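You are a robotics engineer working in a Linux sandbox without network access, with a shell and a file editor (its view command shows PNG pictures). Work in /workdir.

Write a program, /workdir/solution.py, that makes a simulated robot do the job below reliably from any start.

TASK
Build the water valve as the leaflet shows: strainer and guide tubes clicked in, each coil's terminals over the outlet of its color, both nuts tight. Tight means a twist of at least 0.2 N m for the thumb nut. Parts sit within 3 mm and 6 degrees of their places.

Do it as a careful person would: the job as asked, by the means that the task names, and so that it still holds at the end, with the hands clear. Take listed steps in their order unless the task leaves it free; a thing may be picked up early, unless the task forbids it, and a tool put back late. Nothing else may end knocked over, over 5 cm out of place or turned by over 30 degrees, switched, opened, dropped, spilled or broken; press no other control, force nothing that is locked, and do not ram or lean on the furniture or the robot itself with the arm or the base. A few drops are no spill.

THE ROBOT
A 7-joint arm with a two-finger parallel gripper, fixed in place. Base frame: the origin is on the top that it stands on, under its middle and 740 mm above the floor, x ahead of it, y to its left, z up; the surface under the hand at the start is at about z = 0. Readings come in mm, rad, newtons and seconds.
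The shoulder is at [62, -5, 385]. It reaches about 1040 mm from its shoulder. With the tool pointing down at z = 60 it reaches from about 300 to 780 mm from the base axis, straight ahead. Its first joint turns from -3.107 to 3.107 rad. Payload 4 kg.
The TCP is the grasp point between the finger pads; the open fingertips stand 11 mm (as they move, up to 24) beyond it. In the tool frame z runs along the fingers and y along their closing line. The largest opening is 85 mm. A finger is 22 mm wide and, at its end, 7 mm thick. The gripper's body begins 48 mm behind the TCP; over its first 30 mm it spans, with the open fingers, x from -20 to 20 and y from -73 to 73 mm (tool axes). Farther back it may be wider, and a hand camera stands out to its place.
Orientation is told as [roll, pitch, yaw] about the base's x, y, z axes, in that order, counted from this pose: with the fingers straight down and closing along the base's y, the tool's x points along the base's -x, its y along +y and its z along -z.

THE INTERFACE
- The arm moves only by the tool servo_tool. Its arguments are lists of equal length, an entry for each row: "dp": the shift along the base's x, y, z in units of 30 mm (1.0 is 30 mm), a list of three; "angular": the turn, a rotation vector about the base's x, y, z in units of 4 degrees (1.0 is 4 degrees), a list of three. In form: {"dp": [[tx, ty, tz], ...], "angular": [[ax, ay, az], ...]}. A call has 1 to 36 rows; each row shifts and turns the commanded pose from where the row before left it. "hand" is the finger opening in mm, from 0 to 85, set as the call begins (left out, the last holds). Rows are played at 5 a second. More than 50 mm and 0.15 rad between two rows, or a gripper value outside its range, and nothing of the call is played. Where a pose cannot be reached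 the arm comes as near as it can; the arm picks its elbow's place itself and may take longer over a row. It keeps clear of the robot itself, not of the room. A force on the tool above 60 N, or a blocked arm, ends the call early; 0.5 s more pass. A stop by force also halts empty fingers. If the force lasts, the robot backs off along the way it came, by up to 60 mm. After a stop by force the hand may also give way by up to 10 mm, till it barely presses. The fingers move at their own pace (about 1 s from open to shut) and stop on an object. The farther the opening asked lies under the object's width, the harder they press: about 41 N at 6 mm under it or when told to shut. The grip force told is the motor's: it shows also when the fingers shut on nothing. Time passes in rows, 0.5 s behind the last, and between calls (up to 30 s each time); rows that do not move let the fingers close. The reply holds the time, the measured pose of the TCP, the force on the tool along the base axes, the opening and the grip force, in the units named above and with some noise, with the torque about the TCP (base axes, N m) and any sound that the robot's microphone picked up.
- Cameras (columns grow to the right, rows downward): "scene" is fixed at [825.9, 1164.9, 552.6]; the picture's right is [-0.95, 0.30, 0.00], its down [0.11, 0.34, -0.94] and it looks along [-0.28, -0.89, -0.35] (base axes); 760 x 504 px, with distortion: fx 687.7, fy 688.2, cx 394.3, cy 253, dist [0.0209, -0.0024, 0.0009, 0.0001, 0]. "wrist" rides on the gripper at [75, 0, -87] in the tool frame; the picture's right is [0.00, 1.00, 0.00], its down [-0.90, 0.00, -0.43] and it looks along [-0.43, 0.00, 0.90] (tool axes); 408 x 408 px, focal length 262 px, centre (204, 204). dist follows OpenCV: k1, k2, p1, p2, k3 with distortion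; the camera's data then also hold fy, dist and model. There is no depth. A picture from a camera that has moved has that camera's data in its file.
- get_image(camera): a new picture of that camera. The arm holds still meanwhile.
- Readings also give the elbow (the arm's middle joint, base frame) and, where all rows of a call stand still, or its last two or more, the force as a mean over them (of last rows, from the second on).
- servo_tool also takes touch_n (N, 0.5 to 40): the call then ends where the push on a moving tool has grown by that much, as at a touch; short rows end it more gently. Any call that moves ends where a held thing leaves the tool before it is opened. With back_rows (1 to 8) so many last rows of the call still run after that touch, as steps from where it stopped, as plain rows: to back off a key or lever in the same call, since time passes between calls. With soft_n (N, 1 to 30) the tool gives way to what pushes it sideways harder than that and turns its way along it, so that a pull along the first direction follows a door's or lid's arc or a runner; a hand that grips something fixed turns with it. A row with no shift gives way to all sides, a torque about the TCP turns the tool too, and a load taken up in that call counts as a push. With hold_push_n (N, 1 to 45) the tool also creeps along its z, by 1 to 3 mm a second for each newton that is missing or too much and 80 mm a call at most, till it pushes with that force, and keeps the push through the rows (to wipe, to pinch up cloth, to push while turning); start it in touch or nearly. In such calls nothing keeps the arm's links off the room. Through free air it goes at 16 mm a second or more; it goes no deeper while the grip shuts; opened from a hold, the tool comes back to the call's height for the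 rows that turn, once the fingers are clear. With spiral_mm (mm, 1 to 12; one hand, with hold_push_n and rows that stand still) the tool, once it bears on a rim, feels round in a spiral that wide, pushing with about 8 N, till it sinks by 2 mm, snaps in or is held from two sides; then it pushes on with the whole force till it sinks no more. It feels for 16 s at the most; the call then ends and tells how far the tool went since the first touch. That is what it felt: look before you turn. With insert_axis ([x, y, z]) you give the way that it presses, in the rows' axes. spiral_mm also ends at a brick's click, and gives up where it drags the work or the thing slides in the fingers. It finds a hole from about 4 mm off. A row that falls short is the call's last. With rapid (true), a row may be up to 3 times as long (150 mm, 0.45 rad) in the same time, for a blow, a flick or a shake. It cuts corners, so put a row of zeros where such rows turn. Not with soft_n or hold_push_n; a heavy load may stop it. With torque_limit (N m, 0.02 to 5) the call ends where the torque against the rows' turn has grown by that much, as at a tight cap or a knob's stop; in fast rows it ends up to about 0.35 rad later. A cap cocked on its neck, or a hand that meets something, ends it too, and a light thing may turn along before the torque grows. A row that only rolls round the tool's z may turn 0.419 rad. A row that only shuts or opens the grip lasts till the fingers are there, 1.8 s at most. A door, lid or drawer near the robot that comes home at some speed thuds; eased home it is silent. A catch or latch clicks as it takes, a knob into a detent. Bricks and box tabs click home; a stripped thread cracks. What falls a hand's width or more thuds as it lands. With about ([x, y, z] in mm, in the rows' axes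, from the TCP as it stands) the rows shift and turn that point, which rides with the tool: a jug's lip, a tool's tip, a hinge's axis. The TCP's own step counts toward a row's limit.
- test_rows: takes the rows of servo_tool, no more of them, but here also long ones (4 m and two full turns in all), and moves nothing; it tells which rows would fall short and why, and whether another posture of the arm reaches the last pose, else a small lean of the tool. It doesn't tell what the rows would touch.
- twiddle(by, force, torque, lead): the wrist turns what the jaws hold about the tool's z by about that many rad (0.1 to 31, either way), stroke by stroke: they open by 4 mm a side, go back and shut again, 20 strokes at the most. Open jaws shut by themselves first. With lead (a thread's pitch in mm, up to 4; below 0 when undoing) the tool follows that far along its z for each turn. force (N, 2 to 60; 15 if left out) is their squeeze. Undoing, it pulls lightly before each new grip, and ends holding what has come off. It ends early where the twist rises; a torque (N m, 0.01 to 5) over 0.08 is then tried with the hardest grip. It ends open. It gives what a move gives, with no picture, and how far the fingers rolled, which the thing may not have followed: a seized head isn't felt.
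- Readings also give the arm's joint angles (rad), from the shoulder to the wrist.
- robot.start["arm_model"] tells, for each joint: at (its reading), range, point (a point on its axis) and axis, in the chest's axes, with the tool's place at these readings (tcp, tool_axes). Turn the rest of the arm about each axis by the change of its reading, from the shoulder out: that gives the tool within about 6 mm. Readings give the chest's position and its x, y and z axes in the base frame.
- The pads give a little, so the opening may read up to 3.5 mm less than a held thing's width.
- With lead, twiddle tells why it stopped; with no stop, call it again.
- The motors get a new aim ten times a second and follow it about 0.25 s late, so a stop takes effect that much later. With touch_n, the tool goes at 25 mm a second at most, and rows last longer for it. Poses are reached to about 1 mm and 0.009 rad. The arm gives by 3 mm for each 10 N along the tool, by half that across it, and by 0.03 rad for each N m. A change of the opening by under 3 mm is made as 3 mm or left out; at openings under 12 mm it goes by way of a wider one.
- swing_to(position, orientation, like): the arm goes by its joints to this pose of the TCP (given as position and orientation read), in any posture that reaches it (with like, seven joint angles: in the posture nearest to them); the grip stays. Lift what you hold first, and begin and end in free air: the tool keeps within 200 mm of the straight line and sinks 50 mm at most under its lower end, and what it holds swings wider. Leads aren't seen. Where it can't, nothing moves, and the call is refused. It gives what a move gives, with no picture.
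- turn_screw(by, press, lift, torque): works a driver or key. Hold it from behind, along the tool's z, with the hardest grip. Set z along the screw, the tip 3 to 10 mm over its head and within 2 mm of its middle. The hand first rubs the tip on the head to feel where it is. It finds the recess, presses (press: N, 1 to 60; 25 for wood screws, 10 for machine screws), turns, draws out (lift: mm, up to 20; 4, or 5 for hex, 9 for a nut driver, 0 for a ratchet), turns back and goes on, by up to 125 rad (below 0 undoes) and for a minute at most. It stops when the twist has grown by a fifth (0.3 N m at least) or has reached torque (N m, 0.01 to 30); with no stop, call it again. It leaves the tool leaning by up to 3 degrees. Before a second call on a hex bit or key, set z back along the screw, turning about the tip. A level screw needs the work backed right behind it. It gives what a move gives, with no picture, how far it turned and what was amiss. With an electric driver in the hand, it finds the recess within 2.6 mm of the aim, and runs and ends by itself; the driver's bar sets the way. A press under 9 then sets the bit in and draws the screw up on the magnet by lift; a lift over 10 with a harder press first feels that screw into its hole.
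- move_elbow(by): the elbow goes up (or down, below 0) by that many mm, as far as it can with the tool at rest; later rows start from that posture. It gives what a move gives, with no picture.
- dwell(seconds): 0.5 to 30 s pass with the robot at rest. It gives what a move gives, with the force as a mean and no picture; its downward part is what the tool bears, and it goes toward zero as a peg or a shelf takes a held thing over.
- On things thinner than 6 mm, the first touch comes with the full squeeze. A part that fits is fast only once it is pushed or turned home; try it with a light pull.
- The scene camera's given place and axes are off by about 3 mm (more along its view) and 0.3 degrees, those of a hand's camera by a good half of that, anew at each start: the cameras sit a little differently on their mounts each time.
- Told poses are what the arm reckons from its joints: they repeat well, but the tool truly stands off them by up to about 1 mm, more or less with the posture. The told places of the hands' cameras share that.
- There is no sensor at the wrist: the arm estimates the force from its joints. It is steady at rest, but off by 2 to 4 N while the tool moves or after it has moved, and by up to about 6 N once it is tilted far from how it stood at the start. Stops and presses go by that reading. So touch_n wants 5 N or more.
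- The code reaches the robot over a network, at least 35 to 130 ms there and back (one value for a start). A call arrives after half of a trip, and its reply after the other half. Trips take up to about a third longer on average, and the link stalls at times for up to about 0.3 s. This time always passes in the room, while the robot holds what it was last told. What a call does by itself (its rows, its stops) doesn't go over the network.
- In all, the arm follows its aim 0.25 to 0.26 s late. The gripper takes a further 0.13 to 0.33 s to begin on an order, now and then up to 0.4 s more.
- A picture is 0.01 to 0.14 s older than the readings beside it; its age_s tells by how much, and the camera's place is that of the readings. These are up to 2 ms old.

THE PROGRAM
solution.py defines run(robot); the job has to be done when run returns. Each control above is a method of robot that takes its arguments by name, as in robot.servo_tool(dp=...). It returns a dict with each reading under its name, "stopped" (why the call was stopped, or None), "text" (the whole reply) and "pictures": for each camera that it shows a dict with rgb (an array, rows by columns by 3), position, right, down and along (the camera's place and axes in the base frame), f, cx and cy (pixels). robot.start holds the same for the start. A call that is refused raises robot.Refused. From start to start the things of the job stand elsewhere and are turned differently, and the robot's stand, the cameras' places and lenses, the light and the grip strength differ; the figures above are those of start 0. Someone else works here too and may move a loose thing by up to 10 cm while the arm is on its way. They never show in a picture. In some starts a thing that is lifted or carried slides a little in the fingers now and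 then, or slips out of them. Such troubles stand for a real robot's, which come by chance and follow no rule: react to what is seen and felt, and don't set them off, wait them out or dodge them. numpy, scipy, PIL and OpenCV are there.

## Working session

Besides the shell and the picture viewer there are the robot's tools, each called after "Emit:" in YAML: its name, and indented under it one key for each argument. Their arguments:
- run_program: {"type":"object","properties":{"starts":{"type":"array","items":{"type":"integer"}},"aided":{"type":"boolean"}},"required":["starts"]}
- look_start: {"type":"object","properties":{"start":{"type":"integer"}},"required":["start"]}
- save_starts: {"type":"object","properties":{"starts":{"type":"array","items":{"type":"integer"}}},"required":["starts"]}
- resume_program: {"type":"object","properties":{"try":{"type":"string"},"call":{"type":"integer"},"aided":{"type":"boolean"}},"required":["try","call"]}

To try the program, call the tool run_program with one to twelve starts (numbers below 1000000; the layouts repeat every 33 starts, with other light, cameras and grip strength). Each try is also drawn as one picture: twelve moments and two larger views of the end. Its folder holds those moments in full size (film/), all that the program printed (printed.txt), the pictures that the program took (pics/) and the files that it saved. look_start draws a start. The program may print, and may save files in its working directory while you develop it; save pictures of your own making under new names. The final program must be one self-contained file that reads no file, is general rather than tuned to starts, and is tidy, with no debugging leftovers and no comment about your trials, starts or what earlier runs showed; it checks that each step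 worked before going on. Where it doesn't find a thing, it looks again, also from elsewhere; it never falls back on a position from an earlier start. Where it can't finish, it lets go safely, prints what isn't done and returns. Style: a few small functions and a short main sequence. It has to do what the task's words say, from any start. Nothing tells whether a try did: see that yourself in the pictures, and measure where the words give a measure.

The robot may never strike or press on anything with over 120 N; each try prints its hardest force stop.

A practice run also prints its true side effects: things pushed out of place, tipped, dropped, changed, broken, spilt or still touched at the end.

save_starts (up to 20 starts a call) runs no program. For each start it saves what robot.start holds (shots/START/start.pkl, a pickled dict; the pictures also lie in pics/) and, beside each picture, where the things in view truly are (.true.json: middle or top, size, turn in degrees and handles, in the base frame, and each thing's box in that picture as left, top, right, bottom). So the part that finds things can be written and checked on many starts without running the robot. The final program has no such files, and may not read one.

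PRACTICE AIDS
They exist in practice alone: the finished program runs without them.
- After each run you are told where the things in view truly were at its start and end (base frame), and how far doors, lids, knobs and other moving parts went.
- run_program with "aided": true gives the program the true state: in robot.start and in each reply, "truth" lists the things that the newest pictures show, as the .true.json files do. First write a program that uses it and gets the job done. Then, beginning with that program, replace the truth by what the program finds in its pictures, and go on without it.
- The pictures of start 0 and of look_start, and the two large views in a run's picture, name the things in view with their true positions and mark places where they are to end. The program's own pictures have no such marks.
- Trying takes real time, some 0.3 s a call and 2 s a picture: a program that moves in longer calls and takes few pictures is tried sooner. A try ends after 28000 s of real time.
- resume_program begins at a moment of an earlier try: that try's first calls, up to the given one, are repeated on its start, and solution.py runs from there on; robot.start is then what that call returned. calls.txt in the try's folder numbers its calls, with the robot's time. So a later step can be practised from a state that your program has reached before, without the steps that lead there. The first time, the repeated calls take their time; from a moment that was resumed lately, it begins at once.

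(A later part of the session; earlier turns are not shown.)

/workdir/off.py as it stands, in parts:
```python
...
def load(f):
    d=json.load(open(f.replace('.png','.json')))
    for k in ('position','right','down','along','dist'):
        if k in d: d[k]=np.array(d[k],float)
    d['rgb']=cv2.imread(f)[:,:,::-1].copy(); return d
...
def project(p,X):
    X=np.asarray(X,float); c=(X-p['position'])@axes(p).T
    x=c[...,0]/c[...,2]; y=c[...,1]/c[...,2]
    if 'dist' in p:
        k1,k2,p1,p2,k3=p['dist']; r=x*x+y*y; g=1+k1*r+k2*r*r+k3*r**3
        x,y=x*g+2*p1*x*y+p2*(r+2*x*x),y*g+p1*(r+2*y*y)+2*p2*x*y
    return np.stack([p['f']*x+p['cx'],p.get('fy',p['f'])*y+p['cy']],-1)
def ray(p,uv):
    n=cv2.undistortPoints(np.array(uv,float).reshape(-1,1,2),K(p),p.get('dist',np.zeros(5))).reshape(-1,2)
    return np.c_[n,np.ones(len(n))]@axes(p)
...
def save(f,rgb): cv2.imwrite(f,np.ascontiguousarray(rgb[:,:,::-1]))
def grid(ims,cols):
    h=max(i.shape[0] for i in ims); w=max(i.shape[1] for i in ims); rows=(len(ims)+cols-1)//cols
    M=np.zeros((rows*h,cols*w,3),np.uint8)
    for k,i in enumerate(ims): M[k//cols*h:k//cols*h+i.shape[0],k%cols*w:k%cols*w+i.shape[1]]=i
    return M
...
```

```bash
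cd /workdir; cut -c1-230 runs/005*/printed.txt | grep -v ^taken | head -70
```

```text
valve [422. -83. 179.] [-0.    0.45 -0.77]
 t 4.7 p [421.6, -82.3, 179.4] o [0.0, 0.447, -0.764] F [1.0, -0.3, 2.4] M [-0.43, 0.05, -0.15] w 85.1 0.1 q [-0.454, 0.749, -0.136, 1.681, -0.098, 1.127, 2.772] stop None
valve [422. -83. 119.] [-0.    0.45 -0.77]
 t 7.2 p [421.4, -82.3, 119.6] o [0.0, 0.448, -0.764] F [0.9, -2.3, 0.7] M [0.1, 0.1, -0.16] w 85.1 0.0 q [-0.457, 0.864, -0.141, 1.698, -0.086, 0.998, 2.78] stop None
valve [387. -49. 122.] [ 0.   -0.08 -0.77]
 t 8.8 p [387.4, -49.0, 122.1] o [0.002, -0.078, -0.773] F [0.7, -0.9, -1.2] M [0.11, 0.12, -0.01] w 85.1 0.0 q [-0.051, 0.586, 0.075, 2.306, 0.028, 0.188, 2.454] stop None
valve [360. -23. 106.] [ 0.   -0.51 -0.77]
 t 10.0 p [372.0, -35.6, 112.8] o [-0.003, -0.316, -0.766] F [1.2, -1.0, 0.3] M [0.25, 0.22, -0.02] w 85.1 0.2 q [0.386, 0.661, 0.356, 2.529, -0.14, -0.22, 2.391] stop None
valve [330.   6.  87.] [-0.   -0.86 -0.77]
 t 13.6 p [370.8, -29.4, 169.5] o [-0.015, -0.372, -0.77] F [0.7, -1.5, 1.3] M [0.24, 0.02, 0.06] w 85.1 0.0 q [0.717, 0.496, 0.672, 2.525, -0.148, -0.003, 2.377] stop None
valve [358. -62. 114.] [ 0.   -0.34 -0.  ]
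 t 16.0 p [372.3, -31.5, 168.9] o [-0.021, -0.367, -0.716] F [0.7, -2.0, 0.1] M [0.38, -0.06, -0.06] w 85.1 0.0 q [0.668, 0.485, 0.637, 2.531, -0.11, -0.026, 2.409] stop None
valve [ 361. -102.  129.] [ 0.   -0.34  0.8 ]
 t 18.4 p [374.2, -34.2, 169.7] o [-0.024, -0.36, -0.651] F [0.9, -0.7, -0.5] M [0.13, 0.12, -0.17] w 85.1 0.1 q [0.607, 0.469, 0.597, 2.534, -0.058, -0.042, 2.449] stop None
valve [421. -40. 139.] [-0.    0.45  0.8 ]
 t 21.6 p [421.9, -40.6, 140.1] o [-0.005, 0.448, 0.801] F [1.2, -0.1, -0.1] M [-0.01, 0.19, -0.2] w 85.1 0.1 q [-0.363, 0.951, -0.785, 1.799, 0.88, 1.253, 3.061] stop None
valve [399. -20. 114.] [ 0.   -0.34 -1.55]
 t 26.0 p [398.4, -20.0, 113.7] o [0.001, -0.334, -1.559] F [1.6, -0.8, 0.6] M [0.15, 0.19, -0.24] w 85.1 0.1 q [0.234, 0.686, 0.0, 2.199, 0.806, 0.459, 0.585] stop None
tube [605. 223.  66.] [ 0.    0.45 -0.3 ]
 t 31.1 p [605.3, 222.7, 66.1] o [0.0, 0.447, -0.3] F [2.0, -1.8, 2.8] M [-0.07, 0.16, -0.21] w 85.1 0.1 q [0.096, 1.436, -0.707, 0.621, 0.433, 1.553, 2.389] stop None
tube [592. 227.  38.] [-0.   -0.25 -0.3 ]
 t 32.9 p [593.4, 226.8, 39.1] o [0.002, -0.253, -0.301] F [0.9, -1.2, 0.7] M [0.18, 0.28, -0.12] w 85.1 0.2 q [0.335, 1.044, -0.271, 1.566, 0.892, 0.531, 1.611] stop None
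tube [578. 232.  43.] [ 0.   -0.78 -0.3 ]
 t 34.7 p [577.2, 232.2, 44.0] o [0.002, -0.773, -0.3] F [0.3, -0.4, -0.6] M [0.17, -0.02, -0.04] w 85.1 0.0 q [1.356, 1.358, 0.916, 1.89, 0.85, -0.162, 0.843] stop None
dia [509.  74.  62.] [-0.    0.45 -0.7 ]
 t 40.1 p [509.0, 73.5, 61.4] o [-0.002, 0.445, -0.7] F [1.7, -1.5, 1.5] M [0.0, 0.05, -0.2] w 85.1 0.1 q [-0.274, 1.117, -0.457, 1.443, 0.148, 0.988, 2.325] stop None
dia [499.  82.  34.] [ 0.   -0.25 -0.7 ]
 t 42.0 p [501.9, 85.0, 37.2] o [0.002, -0.255, -0.691] F [5.5, 2.8, 0.6] M [-0.22, 0.44, -0.03] w 84.8 0.1 q [0.497, 0.92, 0.23, 2.005, 0.353, 0.108, 1.735] stop None
dia [487.  92.  39.] [ 0.   -0.78 -0.7 ]
 t 43.6 p [485.2, 88.9, 37.5] o [0.0, -0.778, -0.703] F [0.2, -0.8, 0.7] M [0.17, -0.02, 0.0] w 85.1 0.0 q [1.311, 1.326, 0.799, 2.149, 0.012, -0.096, 1.417] stop None
pl [620. 311.  71.] [-0.    0.45  0.46]
 t 50.0 p [609.4, 293.1, 166.7] o [-0.06, 0.352, 0.358] F [2.1, -0.7, 0.4] M [0.08, 0.14, -0.17] w 85.1 0.1 q [0.492, 1.447, -0.08, 0.066, 0.091, 1.988, 3.016] stop None
pl [608. 305.  43.] [-0.   -0.25  0.46]
 t 54.5 p [608.3, 304.9, 42.5] o [0.002, -0.25, 0.464] F [0.3, -0.1, 0.7] M [-0.15, 0.02, -0.05] w 85.1 0.1 q [0.382, 1.066, -0.23, 1.45, 0.503, 0.428, 2.698] stop None
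pl [595. 298.  48.] [-0.   -0.78  0.46]
 t 56.4 p [594.7, 298.3, 48.9] o [-0.005, -0.777, 0.471] F [1.8, -0.2, 0.0] M [-0.02, 0.22, -0.02] w 85.1 0.0 q [0.885, 1.145, 0.494, 1.997, 0.272, -0.742, 2.489] stop None
str [332.  10.  68.] [-0.    0.45 -0.7 ]
 t 62.4 p [331.4, 10.2, 67.1] o [-0.005, 0.443, -0.7] F [1.1, -1.3, 1.6] M [-0.05, 0.06, -0.23] w 85.1 0.0 q [-0.522, 0.946, -0.459, 2.068, 0.272, 0.599, 2.353] stop None
str [322.  18.  40.] [-0.   -0.25 -0.7 ]
 t 64.2 p [325.1, 16.0, 46.2] o [-0.003, -0.115, -0.691] F [1.3, 0.0, 1.4] M [-0.01, 0.01, -0.12] w 85.1 0.0 q [0.248, 0.864, 0.12, 2.532, 0.009, -0.323, 2.269] stop None
str [310.  28.  45.] [-0.   -0.78 -0.7 ]
 t 65.0 p [325.0, 16.2, 45.9] o [-0.003, -0.113, -0.691] F [1.3, 0.0, 1.1] M [-0.05, 0.04, -0.08] w 85.1 0.0 q [0.23, 0.864, 0.098, 2.531, -0.045, -0.323, 2.323] stop None
yoke [ 244. -215.   61.] [ 0.    0.45 -0.26]
 t 70.6 p [244.3, -213.9, 61.2] o [-0.004, 0.445, -0.262] F [-0.1, -1.2, 0.9] M [0.17, 0.07, -0.15] w 85.1 0.1 q [-1.033, 0.995, -0.525, 2.004, 0.812, 0.876, 2.775] stop None
yoke [ 232. -211.   33.] [-0.   -0.25 -0.26]
 t 73.5 p [233.8, -213.3, 38.0] o [0.005, -0.143, -0.262] F [0.5, -1.0, 0.4] M [0.02, 0.16, -0.22] w 85.1 0.1 q [-0.723, 0.932, 0.379, 2.534, 0.813, -0.557, 3.065] stop None
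yoke [ 217. -207.   38.] [-0.   -0.78 -0.26]
 t 74.2 p [234.6, -214.6, 37.7] o [0.005, -0.143, -0.262] F [0.0, -0.6, 0.1] M [-0.05, 0.08, -0.24] w 85.1 0.1 q [-0.724, 0.93, 0.377, 2.529, 0.817, -0.552, 3.06] stop None
nut [ 336. -295.   63.] [ 0.    0.45 -0.72]
 t 79.3 p [335.9, -294.3, 63.1] o [-0.002, 0.447, -0.719] F [1.8, -0.9, 1.0] M [-0.07, 0.11, -0.19] w 85.1 0.2 q [-1.114, 1.129, -0.576, 1.501, 0.567, 1.162, 2.761] stop None
nut [ 326. -286.   35.] [ 0.   -0.25 -0.72]
 t 81.8 p [326.1, -287.3, 36.1] o [0.006, -0.257, -0.723] F [2.3, -0.9, 0.1] M [0.16, 0.2, -0.18] w 85.1 0.1 q [-0.538, 0.932, 0.433, 2.304, 0.871, -0.475, 2.32] stop None
nut [ 314. -276.   40.] [ 0.   -0.78 -0.72]
 t 83.8 p [320.5, -282.2, 38.0] o [-0.004, -0.517, -0.719] F [-0.5, 1.3, 1.2] M [0.07, -0.11, -0.12] w 85.1 0.0 q [-0.771, 1.061, 0.161, 2.529, 0.222, -0.977, 3.061] stop None
coil [ 444. -177.   68.] [-0.    0.45 -0.  ]
 t 88.8 p [443.8, -176.6, 67.9] o [0.0, 0.447, 0.002] F [0.9, -1.0, 0.5] M [-0.11, -0.03, -0.17] w 85.1 0.1 q [-0.67, 1.152, -0.634, 1.461, 0.717, 1.25, 2.934] stop None
coil [ 431. -177.   40.] [ 0.   -0.25 -0.  ]
 t 91.5 p [431.0, -177.3, 40.7] o [0.0, -0.255, -0.002] F [-0.4, -2.0, 0.9] M [0.32, -0.05, 0.0] w 85.1 0.0 q [-0.34, 0.89, 0.281, 2.211, 1.108, -0.379, 2.517] stop None
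184.96603560447693
```

```bash
cd /workdir; python3 - <<'E'
from off import *
fs=sorted(glob.glob('runs/005_start0/pics/*wrist.png'))[1:]
print([f[-13:-10] for f in fs])
ims=[cv2.resize(load(f)['rgb'][::-1,::-1][70:],None,fx=2,fy=2,interpolation=cv2.INTER_CUBIC) for f in fs[:9]]
save('tmp/a.png',grid([ims[i] for i in (1,2,3,7,8,6)],2))
ims=[cv2.resize(load(f)['rgb'][::-1,::-1][134:274,134:274],None,fx=2.9,fy=2.9,interpolation=cv2.INTER_CUBIC) for f in fs[9:]]
save('tmp/b.png',grid([ims[i] for i in (0,1,2,3,4,5,6,7,8,9,10,12,13,15,16,17,18,19)],4))
E
```

```text
['004', '009', '011', '013', '018', '022', '027', '030', '032', '037', '040', '042', '047', '049', '051', '056', '061', '064', '069', '071', '073', '078', '080', '082', '087', '090', '092', '097', '099']
```

View /workdir/tmp/a.png

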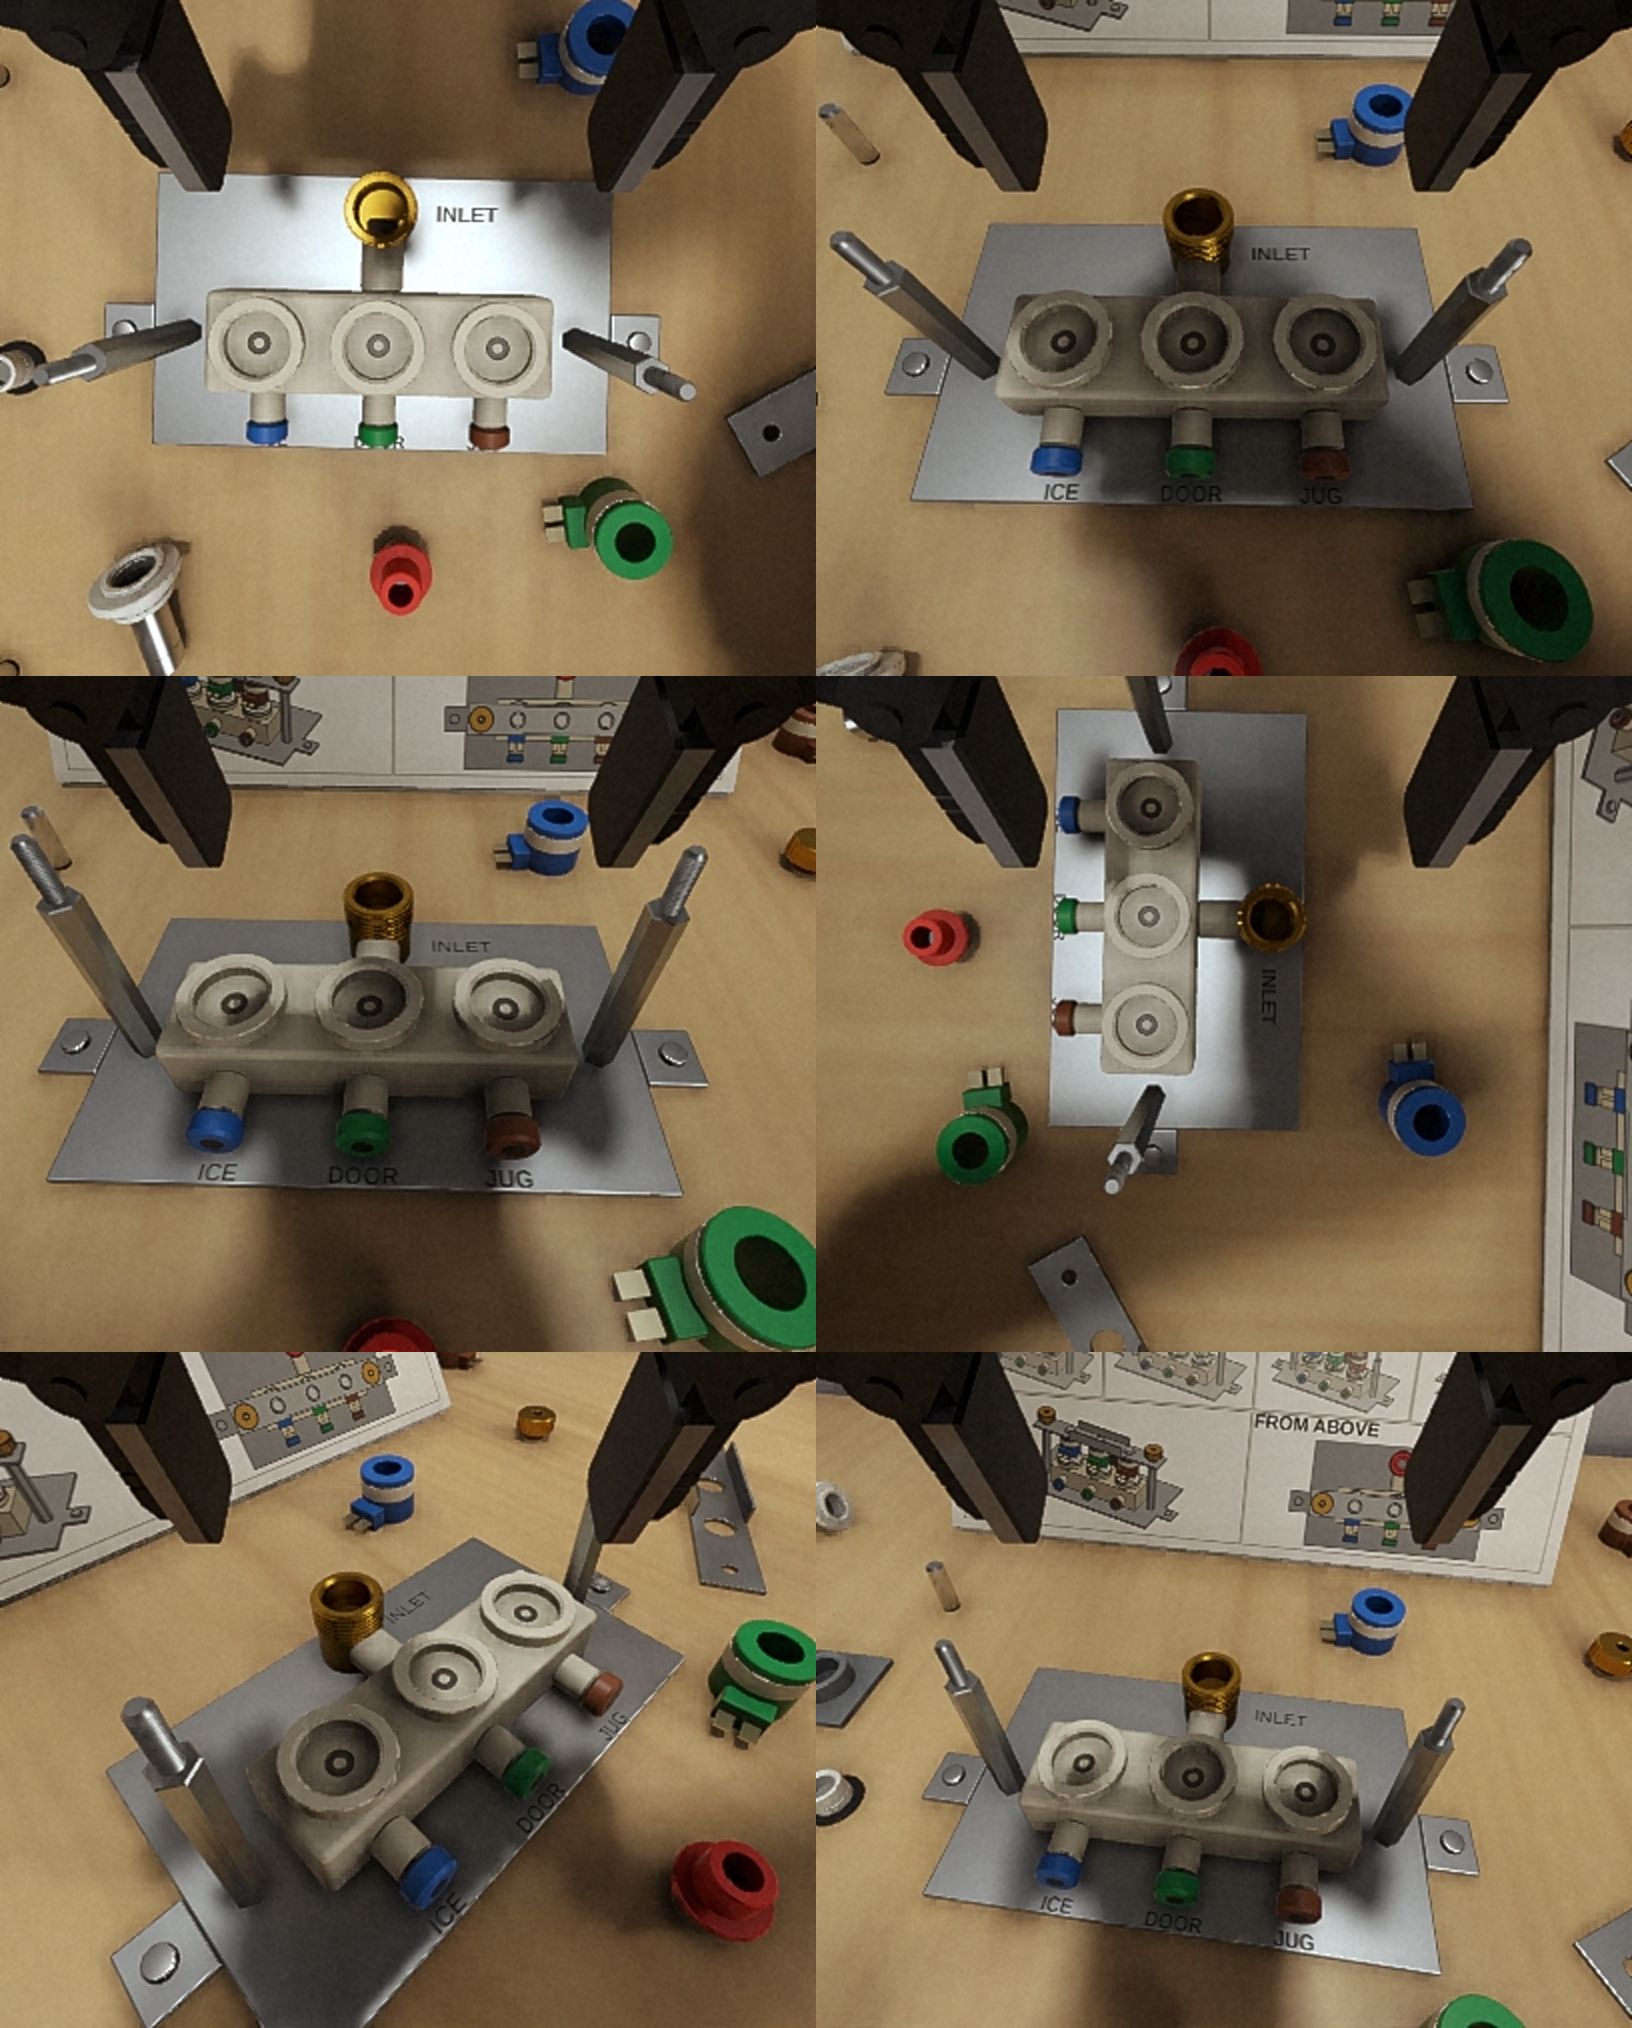

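View /workdir/tmp/b.png

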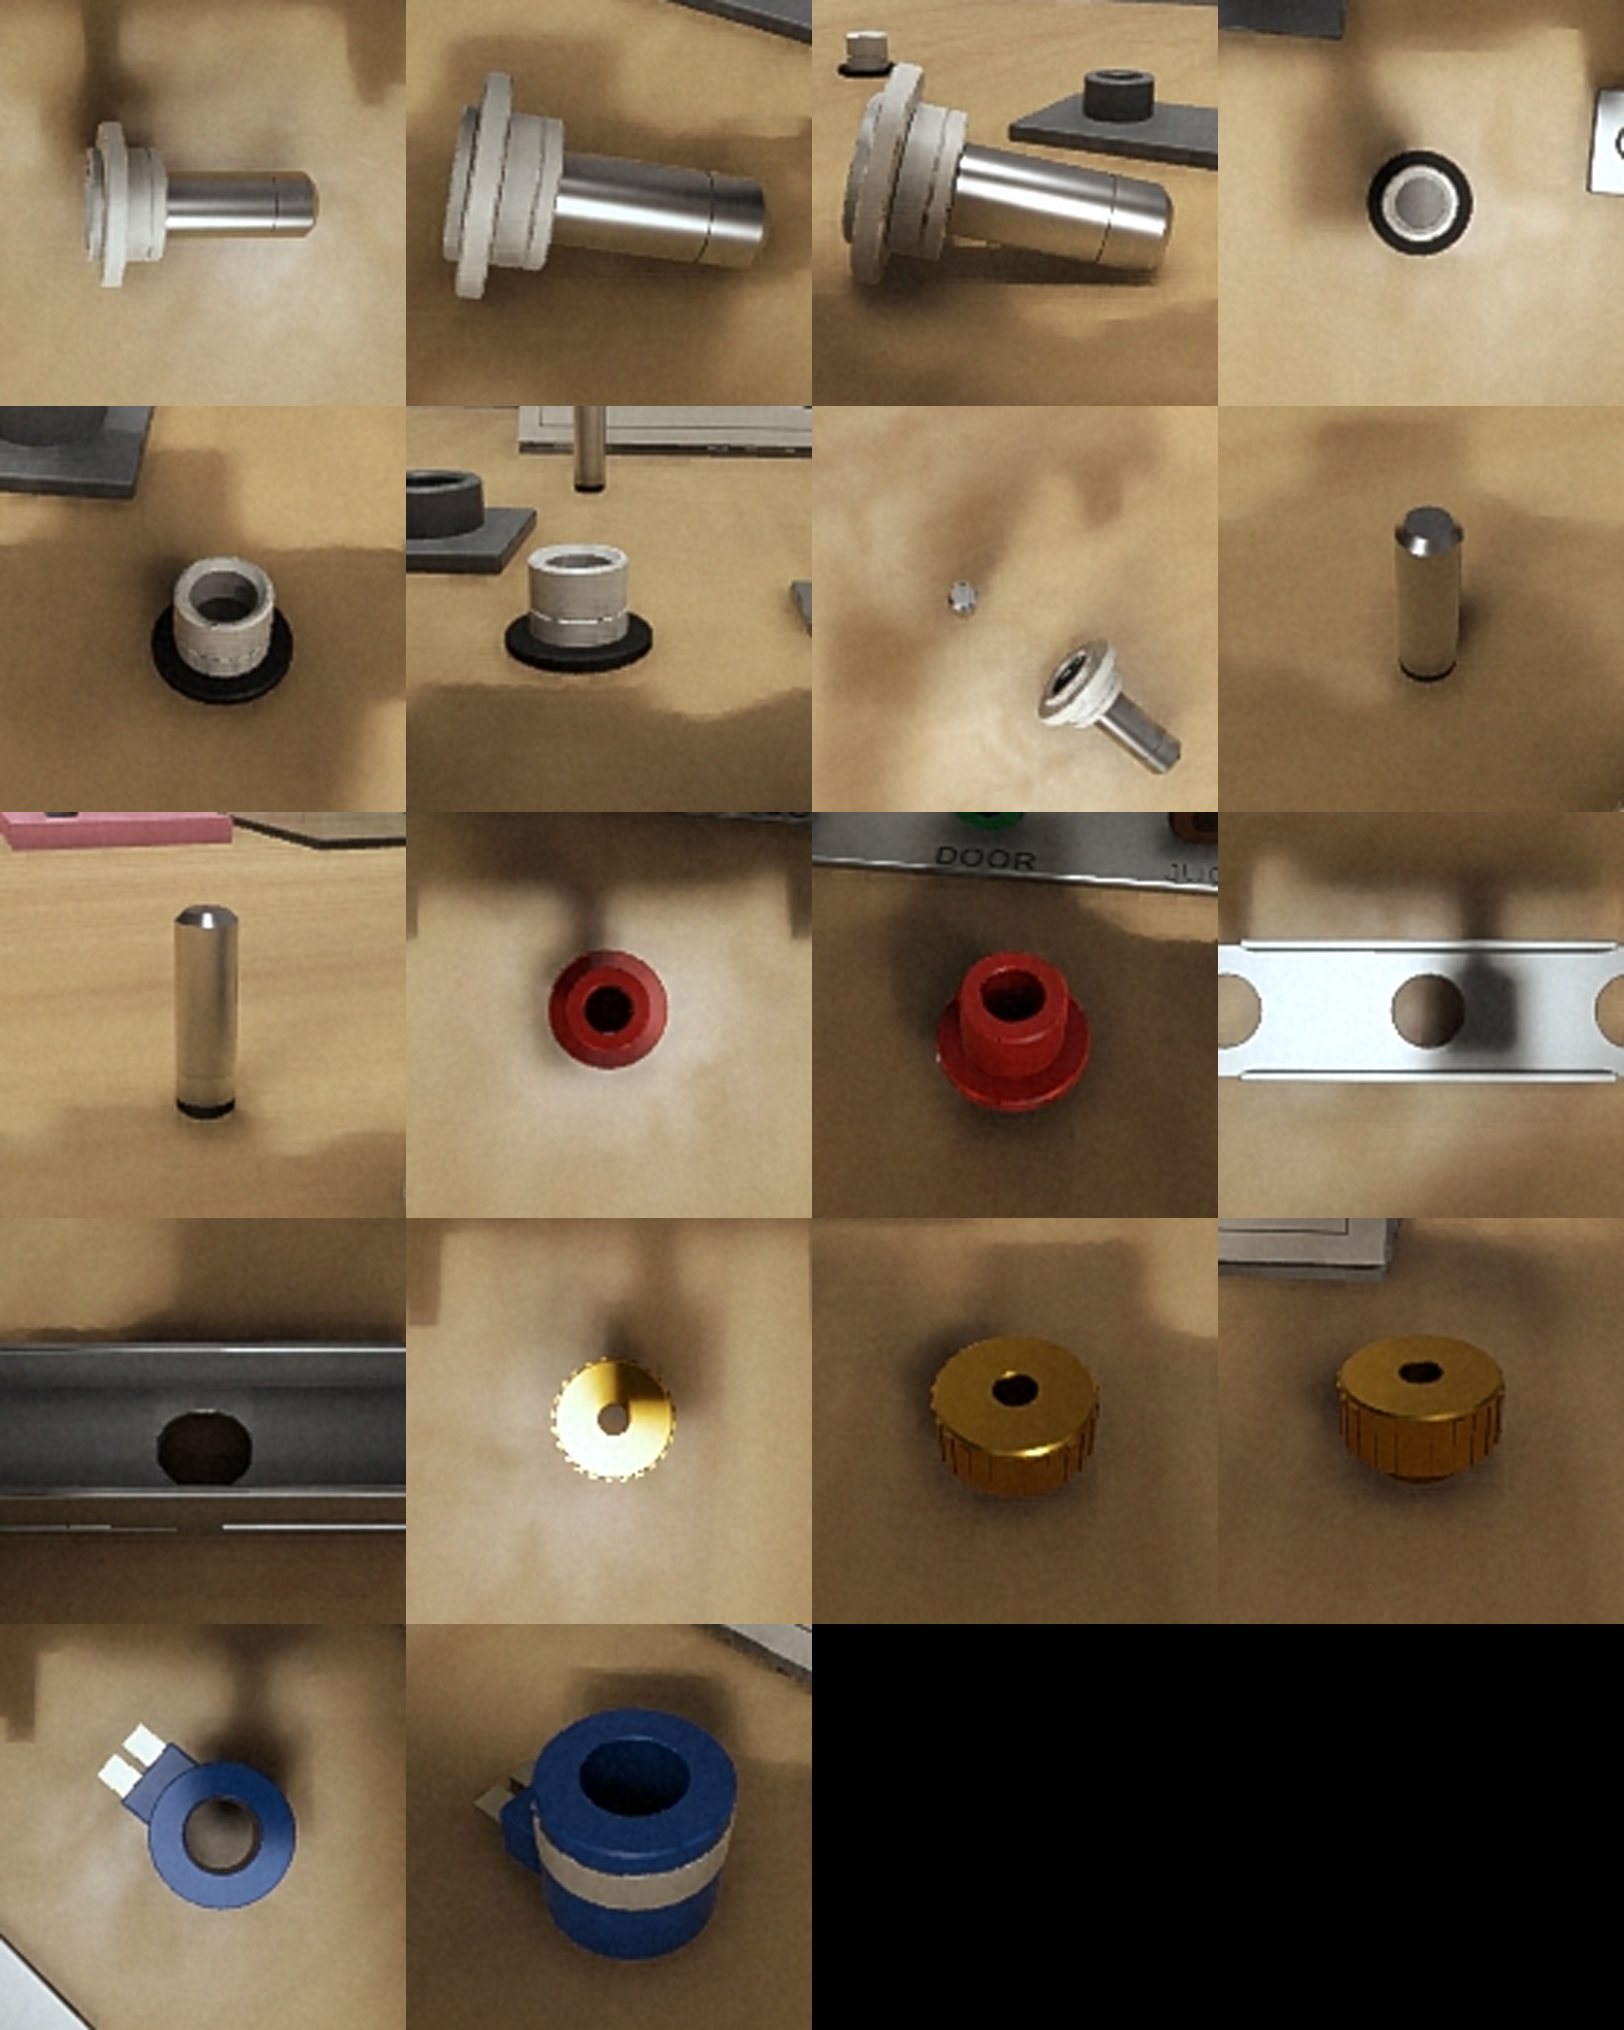

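```bash
cd /workdir; cat > tmp/tri.py <<'E'
from off import *
P={k:load(f'runs/005_start0/pics/{k}_wrist.png') for k in ('009','011','013','030','032')}
pts=dict(
blue={'009':(259,342),'011':(248,341),'013':(234,327),'030':(335,131),'032':(339,410)},
green={'009':(378,345),'011':(376,343),'013':(368,330),'030':(333,240),'032':(443,326)},
brown={'009':(497,348),'011':(505,344),'013':(504,333),'030':(330,348),'032':(525,261)},
tipL={'009':(40,378),'011':(25,240),'013':(22,167),'032':(133,355)},
tipR={'009':(687,392),'011':(706,246),'013':(694,176),'030':(296,511)},
hexL={'009':(90,366),'011':(69,274),'013':(57,228),'032':(168,410)},
hexR={'009':(652,378),'011':(672,283),'013':(671,234),'030':(311,484)},
inlet={'009':(381,208),'011':(382,213),'013':(378,217),'030':(455,240),'032':(346,241)},
BL={'009':(159,173),'011':(174,223),'013':(172,243),'030':(491,39),'032':(106,419)},
BR={'009':(613,181),'011':(602,228),'013':(594,250),'030':(483,453),'032':(473,186)},
FL={'009':(153,443),'011':(96,499),'013':(48,503),'030':(241,33)},
FR={'009':(605,453),'011':(656,508),'013':(682,516),'030':(233,449),'032':(683,305)},
oblue={'011':(240,473),'013':(211,468),'032':(438,535)},
ogreen={'011':(375,476),'013':(362,472),'032':(538,425)},
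bodyFL={'009':(205,390),'011':(181,396),'013':(157,376),'030':(291,83)},
bodyFR={'009':(552,397),'011':(573,402),'013':(580,385),'030':(285,396)},
tabL={'009':(105,303),'011':(84,339),'013':(70,343)},
screwL={'011':(99,364),'013':(76,367),'032':(159,610)},
)
X={}
for n,o in pts.items():
    A=np.zeros((3,3)); b=np.zeros(3); obs=[]
    for k,(x,y) in o.items():
        uv=np.array([408-(x+.5)/2,408-70-(y+.5)/2]); r=ray(P[k],[uv])[0]; r/=np.linalg.norm(r)
        M=np.eye(3)-np.outer(r,r); A+=M; b+=M@P[k]['position']; obs.append((k,uv))
    X[n]=np.linalg.solve(A,b)
    print(n,X[n].round(1),np.round([np.linalg.norm(project(P[k],X[n])-uv) for k,uv in obs],1))
ex=X['brown']-X['blue']; ex[2]=0; ex/=np.linalg.norm(ex); ey=np.cross([0,0,1],ex)
print(np.degrees(np.arctan2(ex[1],ex[0])))
for n in X: d=X[n]-X['green']; print(n,round(d@ex,1),round(d@ey,1),round(X[n][2],1))
E
PYTHONPATH=. python3 tmp/tri.py; cat runs/005_start0/pics/009_wrist.json; ls runs/005_start0/pics | head -8
```

```text
{"position": [399.3, -61.6, 230.9], "right": [0.6911, 0.7228, -0.0017], "down": [0.7227, -0.6911, -0.0034], "along": [-0.0036, 0.0011, -1.0], "f": 262.1, "cx": 204.0, "cy": 204.0, "age_s": 0.02}000_scene.json
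000_scene.png
000_wrist.json
000_wrist.png
004_wrist.json
004_wrist.png
009_wrist.json
009_wrist.pngTraceback (most recent call last):
  File "/workdir/tmp/tri.py", line 1, in <module>
    from off import *
  File "/workdir/off.py", line 2, in <module>
    import json, cv2, numpy as np, glob, pickle
ModuleNotFoundError: No module named 'cv2'
```

```bash
cd /workdir; echo $PYTHONPATH; python3 -c "import sys;sys.path.insert(0,'.');exec(open('tmp/tri.py').read())"; ls $(echo $PYTHONPATH | tr ':' ' ')
```

```text
blue [ 4.179e+02 -2.000e-01  2.930e+01] [0.8 0.4 0.9 0.4 0.6]
green [385.5 -32.4  29.3] [0.9 0.5 1.2 0.9 0.6]
brown [353.1 -64.7  29.5] [0.9 0.6 1.  0.8 0.4]
tipL [444.3  27.   95. ] [0.9 1.2 0.4 2.8]
tipR [326.2 -91.4  95.4] [1.3 0.5 2.7 1.6]
hexL [444.   26.9  75.8] [2.6 1.8 1.9 3.6]
hexR [325.9 -91.9  75.9] [1.9 0.7 0.4 1.6]
inlet [422.  -69.1  35. ] [0.9 0.3 0.4 0.4 0.5]
BL [504.5 -11.6   1. ] [1.2 0.3 0.6 1.2 1.1]
BR [ 3.642e+02 -1.527e+02  3.000e-01] [0.9 0.9 1.6 0.3 0.7]
FL [420.1  71.6   2.6] [0.3 0.4 0.9 0.6]
FR [280.6 -67.8   1.6] [0.8 0.7 1.5 0.9 1.1]
oblue [388.6  29.6  13.9] [1.  0.9 0.2]
ogreen [355.5  -2.7  15.9] [0.7 0.9 0.8]
bodyFL [418.4  27.6  28.5] [0.3 1.2 0.9 0.5]
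bodyFR [324.2 -66.5  28.1] [1.2 1.4 1.1 0.1]
tabL [478.5  45.    2.4] [0.6 1.6 1. ]
screwL [465.   46.8   2.8] [0.4 0.1 0.5]
-135.14828078886336
blue -45.7 -0.1 29.3
green 0.0 0.0 29.3
brown 45.7 -0.1 29.5
tipL -83.6 -0.6 95.0
tipR 83.7 -0.1 95.4
hexL -83.3 -0.8 75.8
hexR 84.2 0.0 75.9
inlet 0.0 51.7 35.0
BL -99.1 69.2 1.0
BR 99.9 70.2 0.3
FL -97.9 -49.4 2.6
FR 99.3 -49.0 1.6
oblue -45.9 -41.9 13.9
ogreen 0.3 -42.3 15.9
bodyFL -65.6 -19.4 28.5
bodyFR 67.5 -19.1 28.1
tabL -120.6 10.7 2.4
screwL -112.2 -0.1 2.8
cv2
opencv_python_headless-4.12.0.88.dist-info
opencv_python_headless.libs
robot_link.py

/workdir:
__pycache__
devlib.py
off.py
pics
runs
shots
solution.py
start0
tmp
tools_montage.py
```

View /workdir/tmp/a.png

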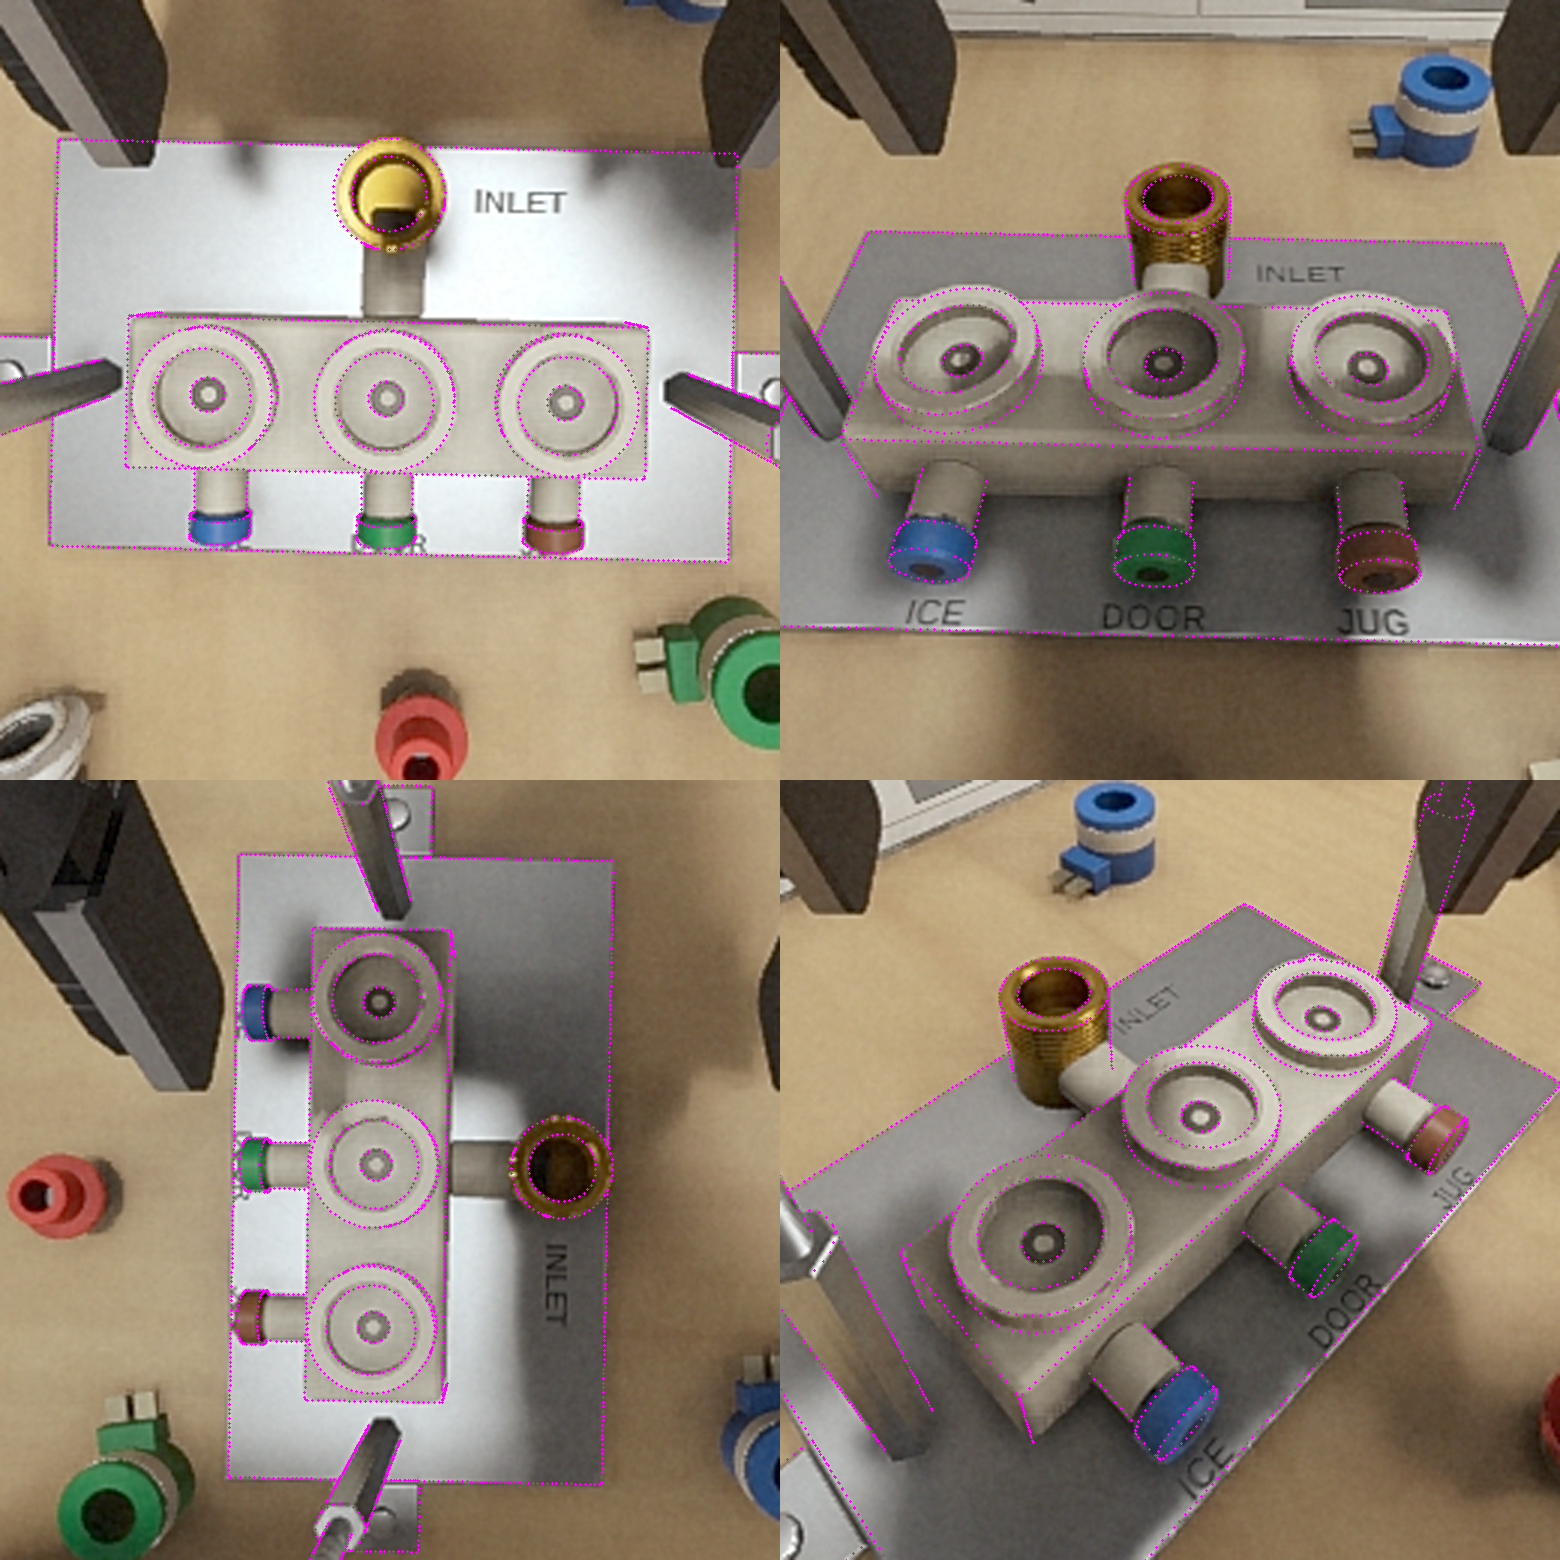

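```bash
cd /workdir && python3 - <<'E'
s=open('meas.py').read()
s=s.replace("np.log(p['rgb'].astype(np.float32)+25)","p['rgb'].astype(np.float32)/110")
open('meas.py','w').write(s)
E
python3 tmp/m_valve.py
cat > tmp/m_parts.py <<'E'
from meas import *
L=lambda *k:[load(f'runs/005_start0/pics/{i}_wrist.png') for i in k]
cam=dict(cx=-1.71,cy=.44,cz=-1.54,rx=rad(-.04),ry=rad(.44),rz=rad(-.53))
ims=[]
def go(name,build,x0,pics,fixed=(),size=100,step=1.2,rngs=(5,4,3,2,1.5,1.5)):
    print(name)
    x,C=fit(build,{**cam,**x0},{k:(.05 if k in('a','t') else 2) for k in x0 if k in 'xya'},pics,step=step,rngs=(6,4,3),verbose=False)
    x,C=fit(build,x,{k:(.05 if k in('a','t') else 2) for k in x0 if k not in fixed},pics,step=step,rngs=rngs[2:])
    ims.extend(draw(build,x,C,p,size=size,zoom=400/size,step=1.5) for p in pics[:3])
at=lambda x:shift(x['x'],x['y'])@turn(Z*x.get('a',0))
def tube(x):
    sh=[Ring(x['r0'],0,x['z0'],bore=x['b'],rims='Bb'),Ring(x['r1'],x['z0'],x['z1'],bore=x['b']),Ring(x['r2'],x['z1'],x['z2'],rims='T'),Ring(x['r3'],x['z2'],x['z3'],rims='TB')]
    return sh,shift(x['x'],x['y'],x['h'])@turn(Z*x['a'])@turn(Y*x['t'])@shift(z=-25)
go('tube',tube,dict(x=576,y=232,h=12.4,a=rad(-107),t=rad(103),r0=12,z0=3.5,b=8.5,r1=17,z1=8,r2=12,z2=17,r3=7,z3=49),L('037','042','056','040'),size=130)
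def dia(x): return [Ring(x['r0'],0,x['z0'],rims='TB'),Ring(x['r1'],x['z0'],x['z1'],bore=x['b'])],at(x)
go('dia',dia,dict(x=486,y=93,r0=12,z0=2,r1=8,z1=15,b=5.5),L('047','049','051'),size=80)
def pl(x): return [Ring(x['r0'],0,x['z0'],rims='B'),Ring(x['r1'],x['z0'],x['z1'],rims='TB'),Ring(x['r2'],x['z1'],x['z2'],rims='T')],at(x)
go('pl',pl,dict(x=593,y=297,r0=4.5,z0=2,r1=5,z1=32,r2=3.5,z2=34),L('056','061','064'),size=100)
def st(x): return [Ring(x['r0'],0,x['z0'],rims='B'),Ring(x['r1'],x['z0'],x['z1'],rims='TB'),Ring(x['r2'],x['z1'],x['z2'],bore=x['b'])],at(x)
go('st',st,dict(x=309,y=29,r0=8.5,z0=12,r1=12.5,z1=15,r2=8,z2=28,b=4.5),L('071','032','009','069','030','004'),size=90)
def nut(x): return [Ring(x['r0'],0,x['z0'],rims='B'),Ring(x['r1'],x['z0'],x['z1'],bore=x['b'])],at(x)
go('nut',nut,dict(x=313,y=-275,r0=7,z0=6,r1=12,z1=17,b=3),L('087','090','092'),size=80)
def coil(x): return [Ring(x['r0'],0,x['z0'],rims='B'),Ring(x['r1'],x['z0'],x['z1'],rims='B'),Ring(x['r2'],x['z1'],x['z2'],bore=x['b']),Box((-x['w'],x['w']),(-x['l'],-11),(x['bz0'],x['bz1']))]+[Box(sorted((i*x['t0'],i*x['t1'])),(-x['tl'],-x['l']),(x['tz']-1,x['tz'])) for i in(-1,1)],at(x)
go('coil',coil,dict(x=411.5,y=-180,a=rad(140),r0=14.5,z0=14,r1=15,z1=23,r2=15,z2=28,b=7.7,w=9,l=22,bz0=3,bz1=13,t0=1,t1=8,tl=30,tz=8),L('097','099','032','013','011','030'),size=120)
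def yoke(x): return [Box((-x['l'],x['l']),(-x['w'],x['w']),(0,x['z0']),holes=[(i*x['p'],0,x['h']) for i in(-1,0,1)]+[(i*x['p2'],0,x['h2']) for i in(-1,1)])]+[Box((-x['fl'],x['fl']),sorted((i*x['fw'],i*x['w'])),(x['z0'],x['z1'])) for i in(-1,1)],at(x)
go('yoke',yoke,dict(x=215,y=-207,a=rad(75),l=98,w=15,z0=2,p=46,h=8.2,p2=84,h2=3.6,fl=40,fw=13,z1=14),L('078','080','092','030','032'),size=400,step=2)
save('tmp/a.png',grid(ims,6))
E
python3 tmp/m_parts.py
```

```text
x=385.07(0.05) y=-32.63(0.06) a=-134.40d(0.05) px=99.26(0.15) py0=-49.40(0.08) py1=69.52(0.14) pz=2.81(0.12) bx=67.65(0.12) by=19.69(0.05) bz=27.83(0.12) ro=17.61(0.04) rz1=35.02(0.10) ri=12.35(0.05) dot=4.44(0.06) dz=30.11(0.20) pitch=46.04(0.07) oz=14.90(0.16) or1=7.01(0.07) or2=8.18(0.07) o1=35.21(0.10) o2=41.20(0.10) hr=5.58(0.03) hz=76.02(0.18) sr=2.90(0.05) sz=95.00(2.00) post=84.13(0.13) tx=121.87(0.20) ty=11.62(0.09) ir=14.11(0.07) iz=34.17(0.19) ib=9.49(0.12) iy=52.31(0.14) cx=-1.73(0.13) cy=0.41(0.13) cz=-1.31(0.28) rx=-0.05d(0.03) ry=0.44d(0.03) rz=-0.58d(0.05) med 0.32
tube
x=575.81(0.07) y=232.31(0.06) h=12.71(0.08) a=-106.11d(0.17) t=103.16d(0.18) r0=11.62(0.18) z0=3.82(0.09) b=11.20(0.29) r1=16.99(0.13) z1=7.50(0.09) r2=11.54(0.13) z2=16.10(0.11) r3=7.27(0.06) z3=49.29(0.15) med 0.39
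dia
x=485.19(0.07) y=92.41(0.06) r0=11.94(0.06) z0=1.67(0.15) r1=7.80(0.08) z1=14.97(0.11) b=5.51(0.13) med 0.29
pl
x=594.32(0.21) y=296.81(0.12) r0=4.81(0.20) z0=1.30(0.28) r1=4.71(0.07) z1=31.71(0.24) r2=3.29(0.19) z2=33.65(0.26) med 0.3
st
x=308.33(0.05) y=28.21(0.04) r0=7.93(0.19) z0=15.63(0.27) r1=12.81(0.05) z1=16.66(0.20) r2=8.26(0.06) z2=28.35(0.14) b=4.69(0.08) med 0.34
nut
x=312.02(0.09) y=-276.49(0.09) r0=5.92(0.30) z0=6.46(0.21) r1=11.94(0.06) z1=17.55(0.12) b=3.32(0.11) med 0.21
coil
x=412.57(0.07) y=-180.45(0.09) a=142.11d(0.32) r0=14.21(0.15) z0=14.75(0.24) r1=15.13(0.13) z1=23.38(0.20) r2=14.85(0.07) z2=26.94(0.11) b=7.67(0.10) w=8.91(0.15) l=22.24(0.16) bz0=1.31(0.37) bz1=11.57(0.23) t0=1.25(0.14) t1=7.84(0.16) tl=30.35(0.31) tz=6.76(0.22) med 0.25
yoke
x=215.04(0.04) y=-208.79(0.07) a=75.58d(0.04) l=97.85(0.14) w=14.64(0.04) z0=2.74(0.11) p=45.82(0.13) h=8.45(0.07) p2=83.63(0.20) h2=3.87(0.14) fl=40.12(0.24) fw=13.22(0.05) z1=13.75(0.12) med 0.21
```

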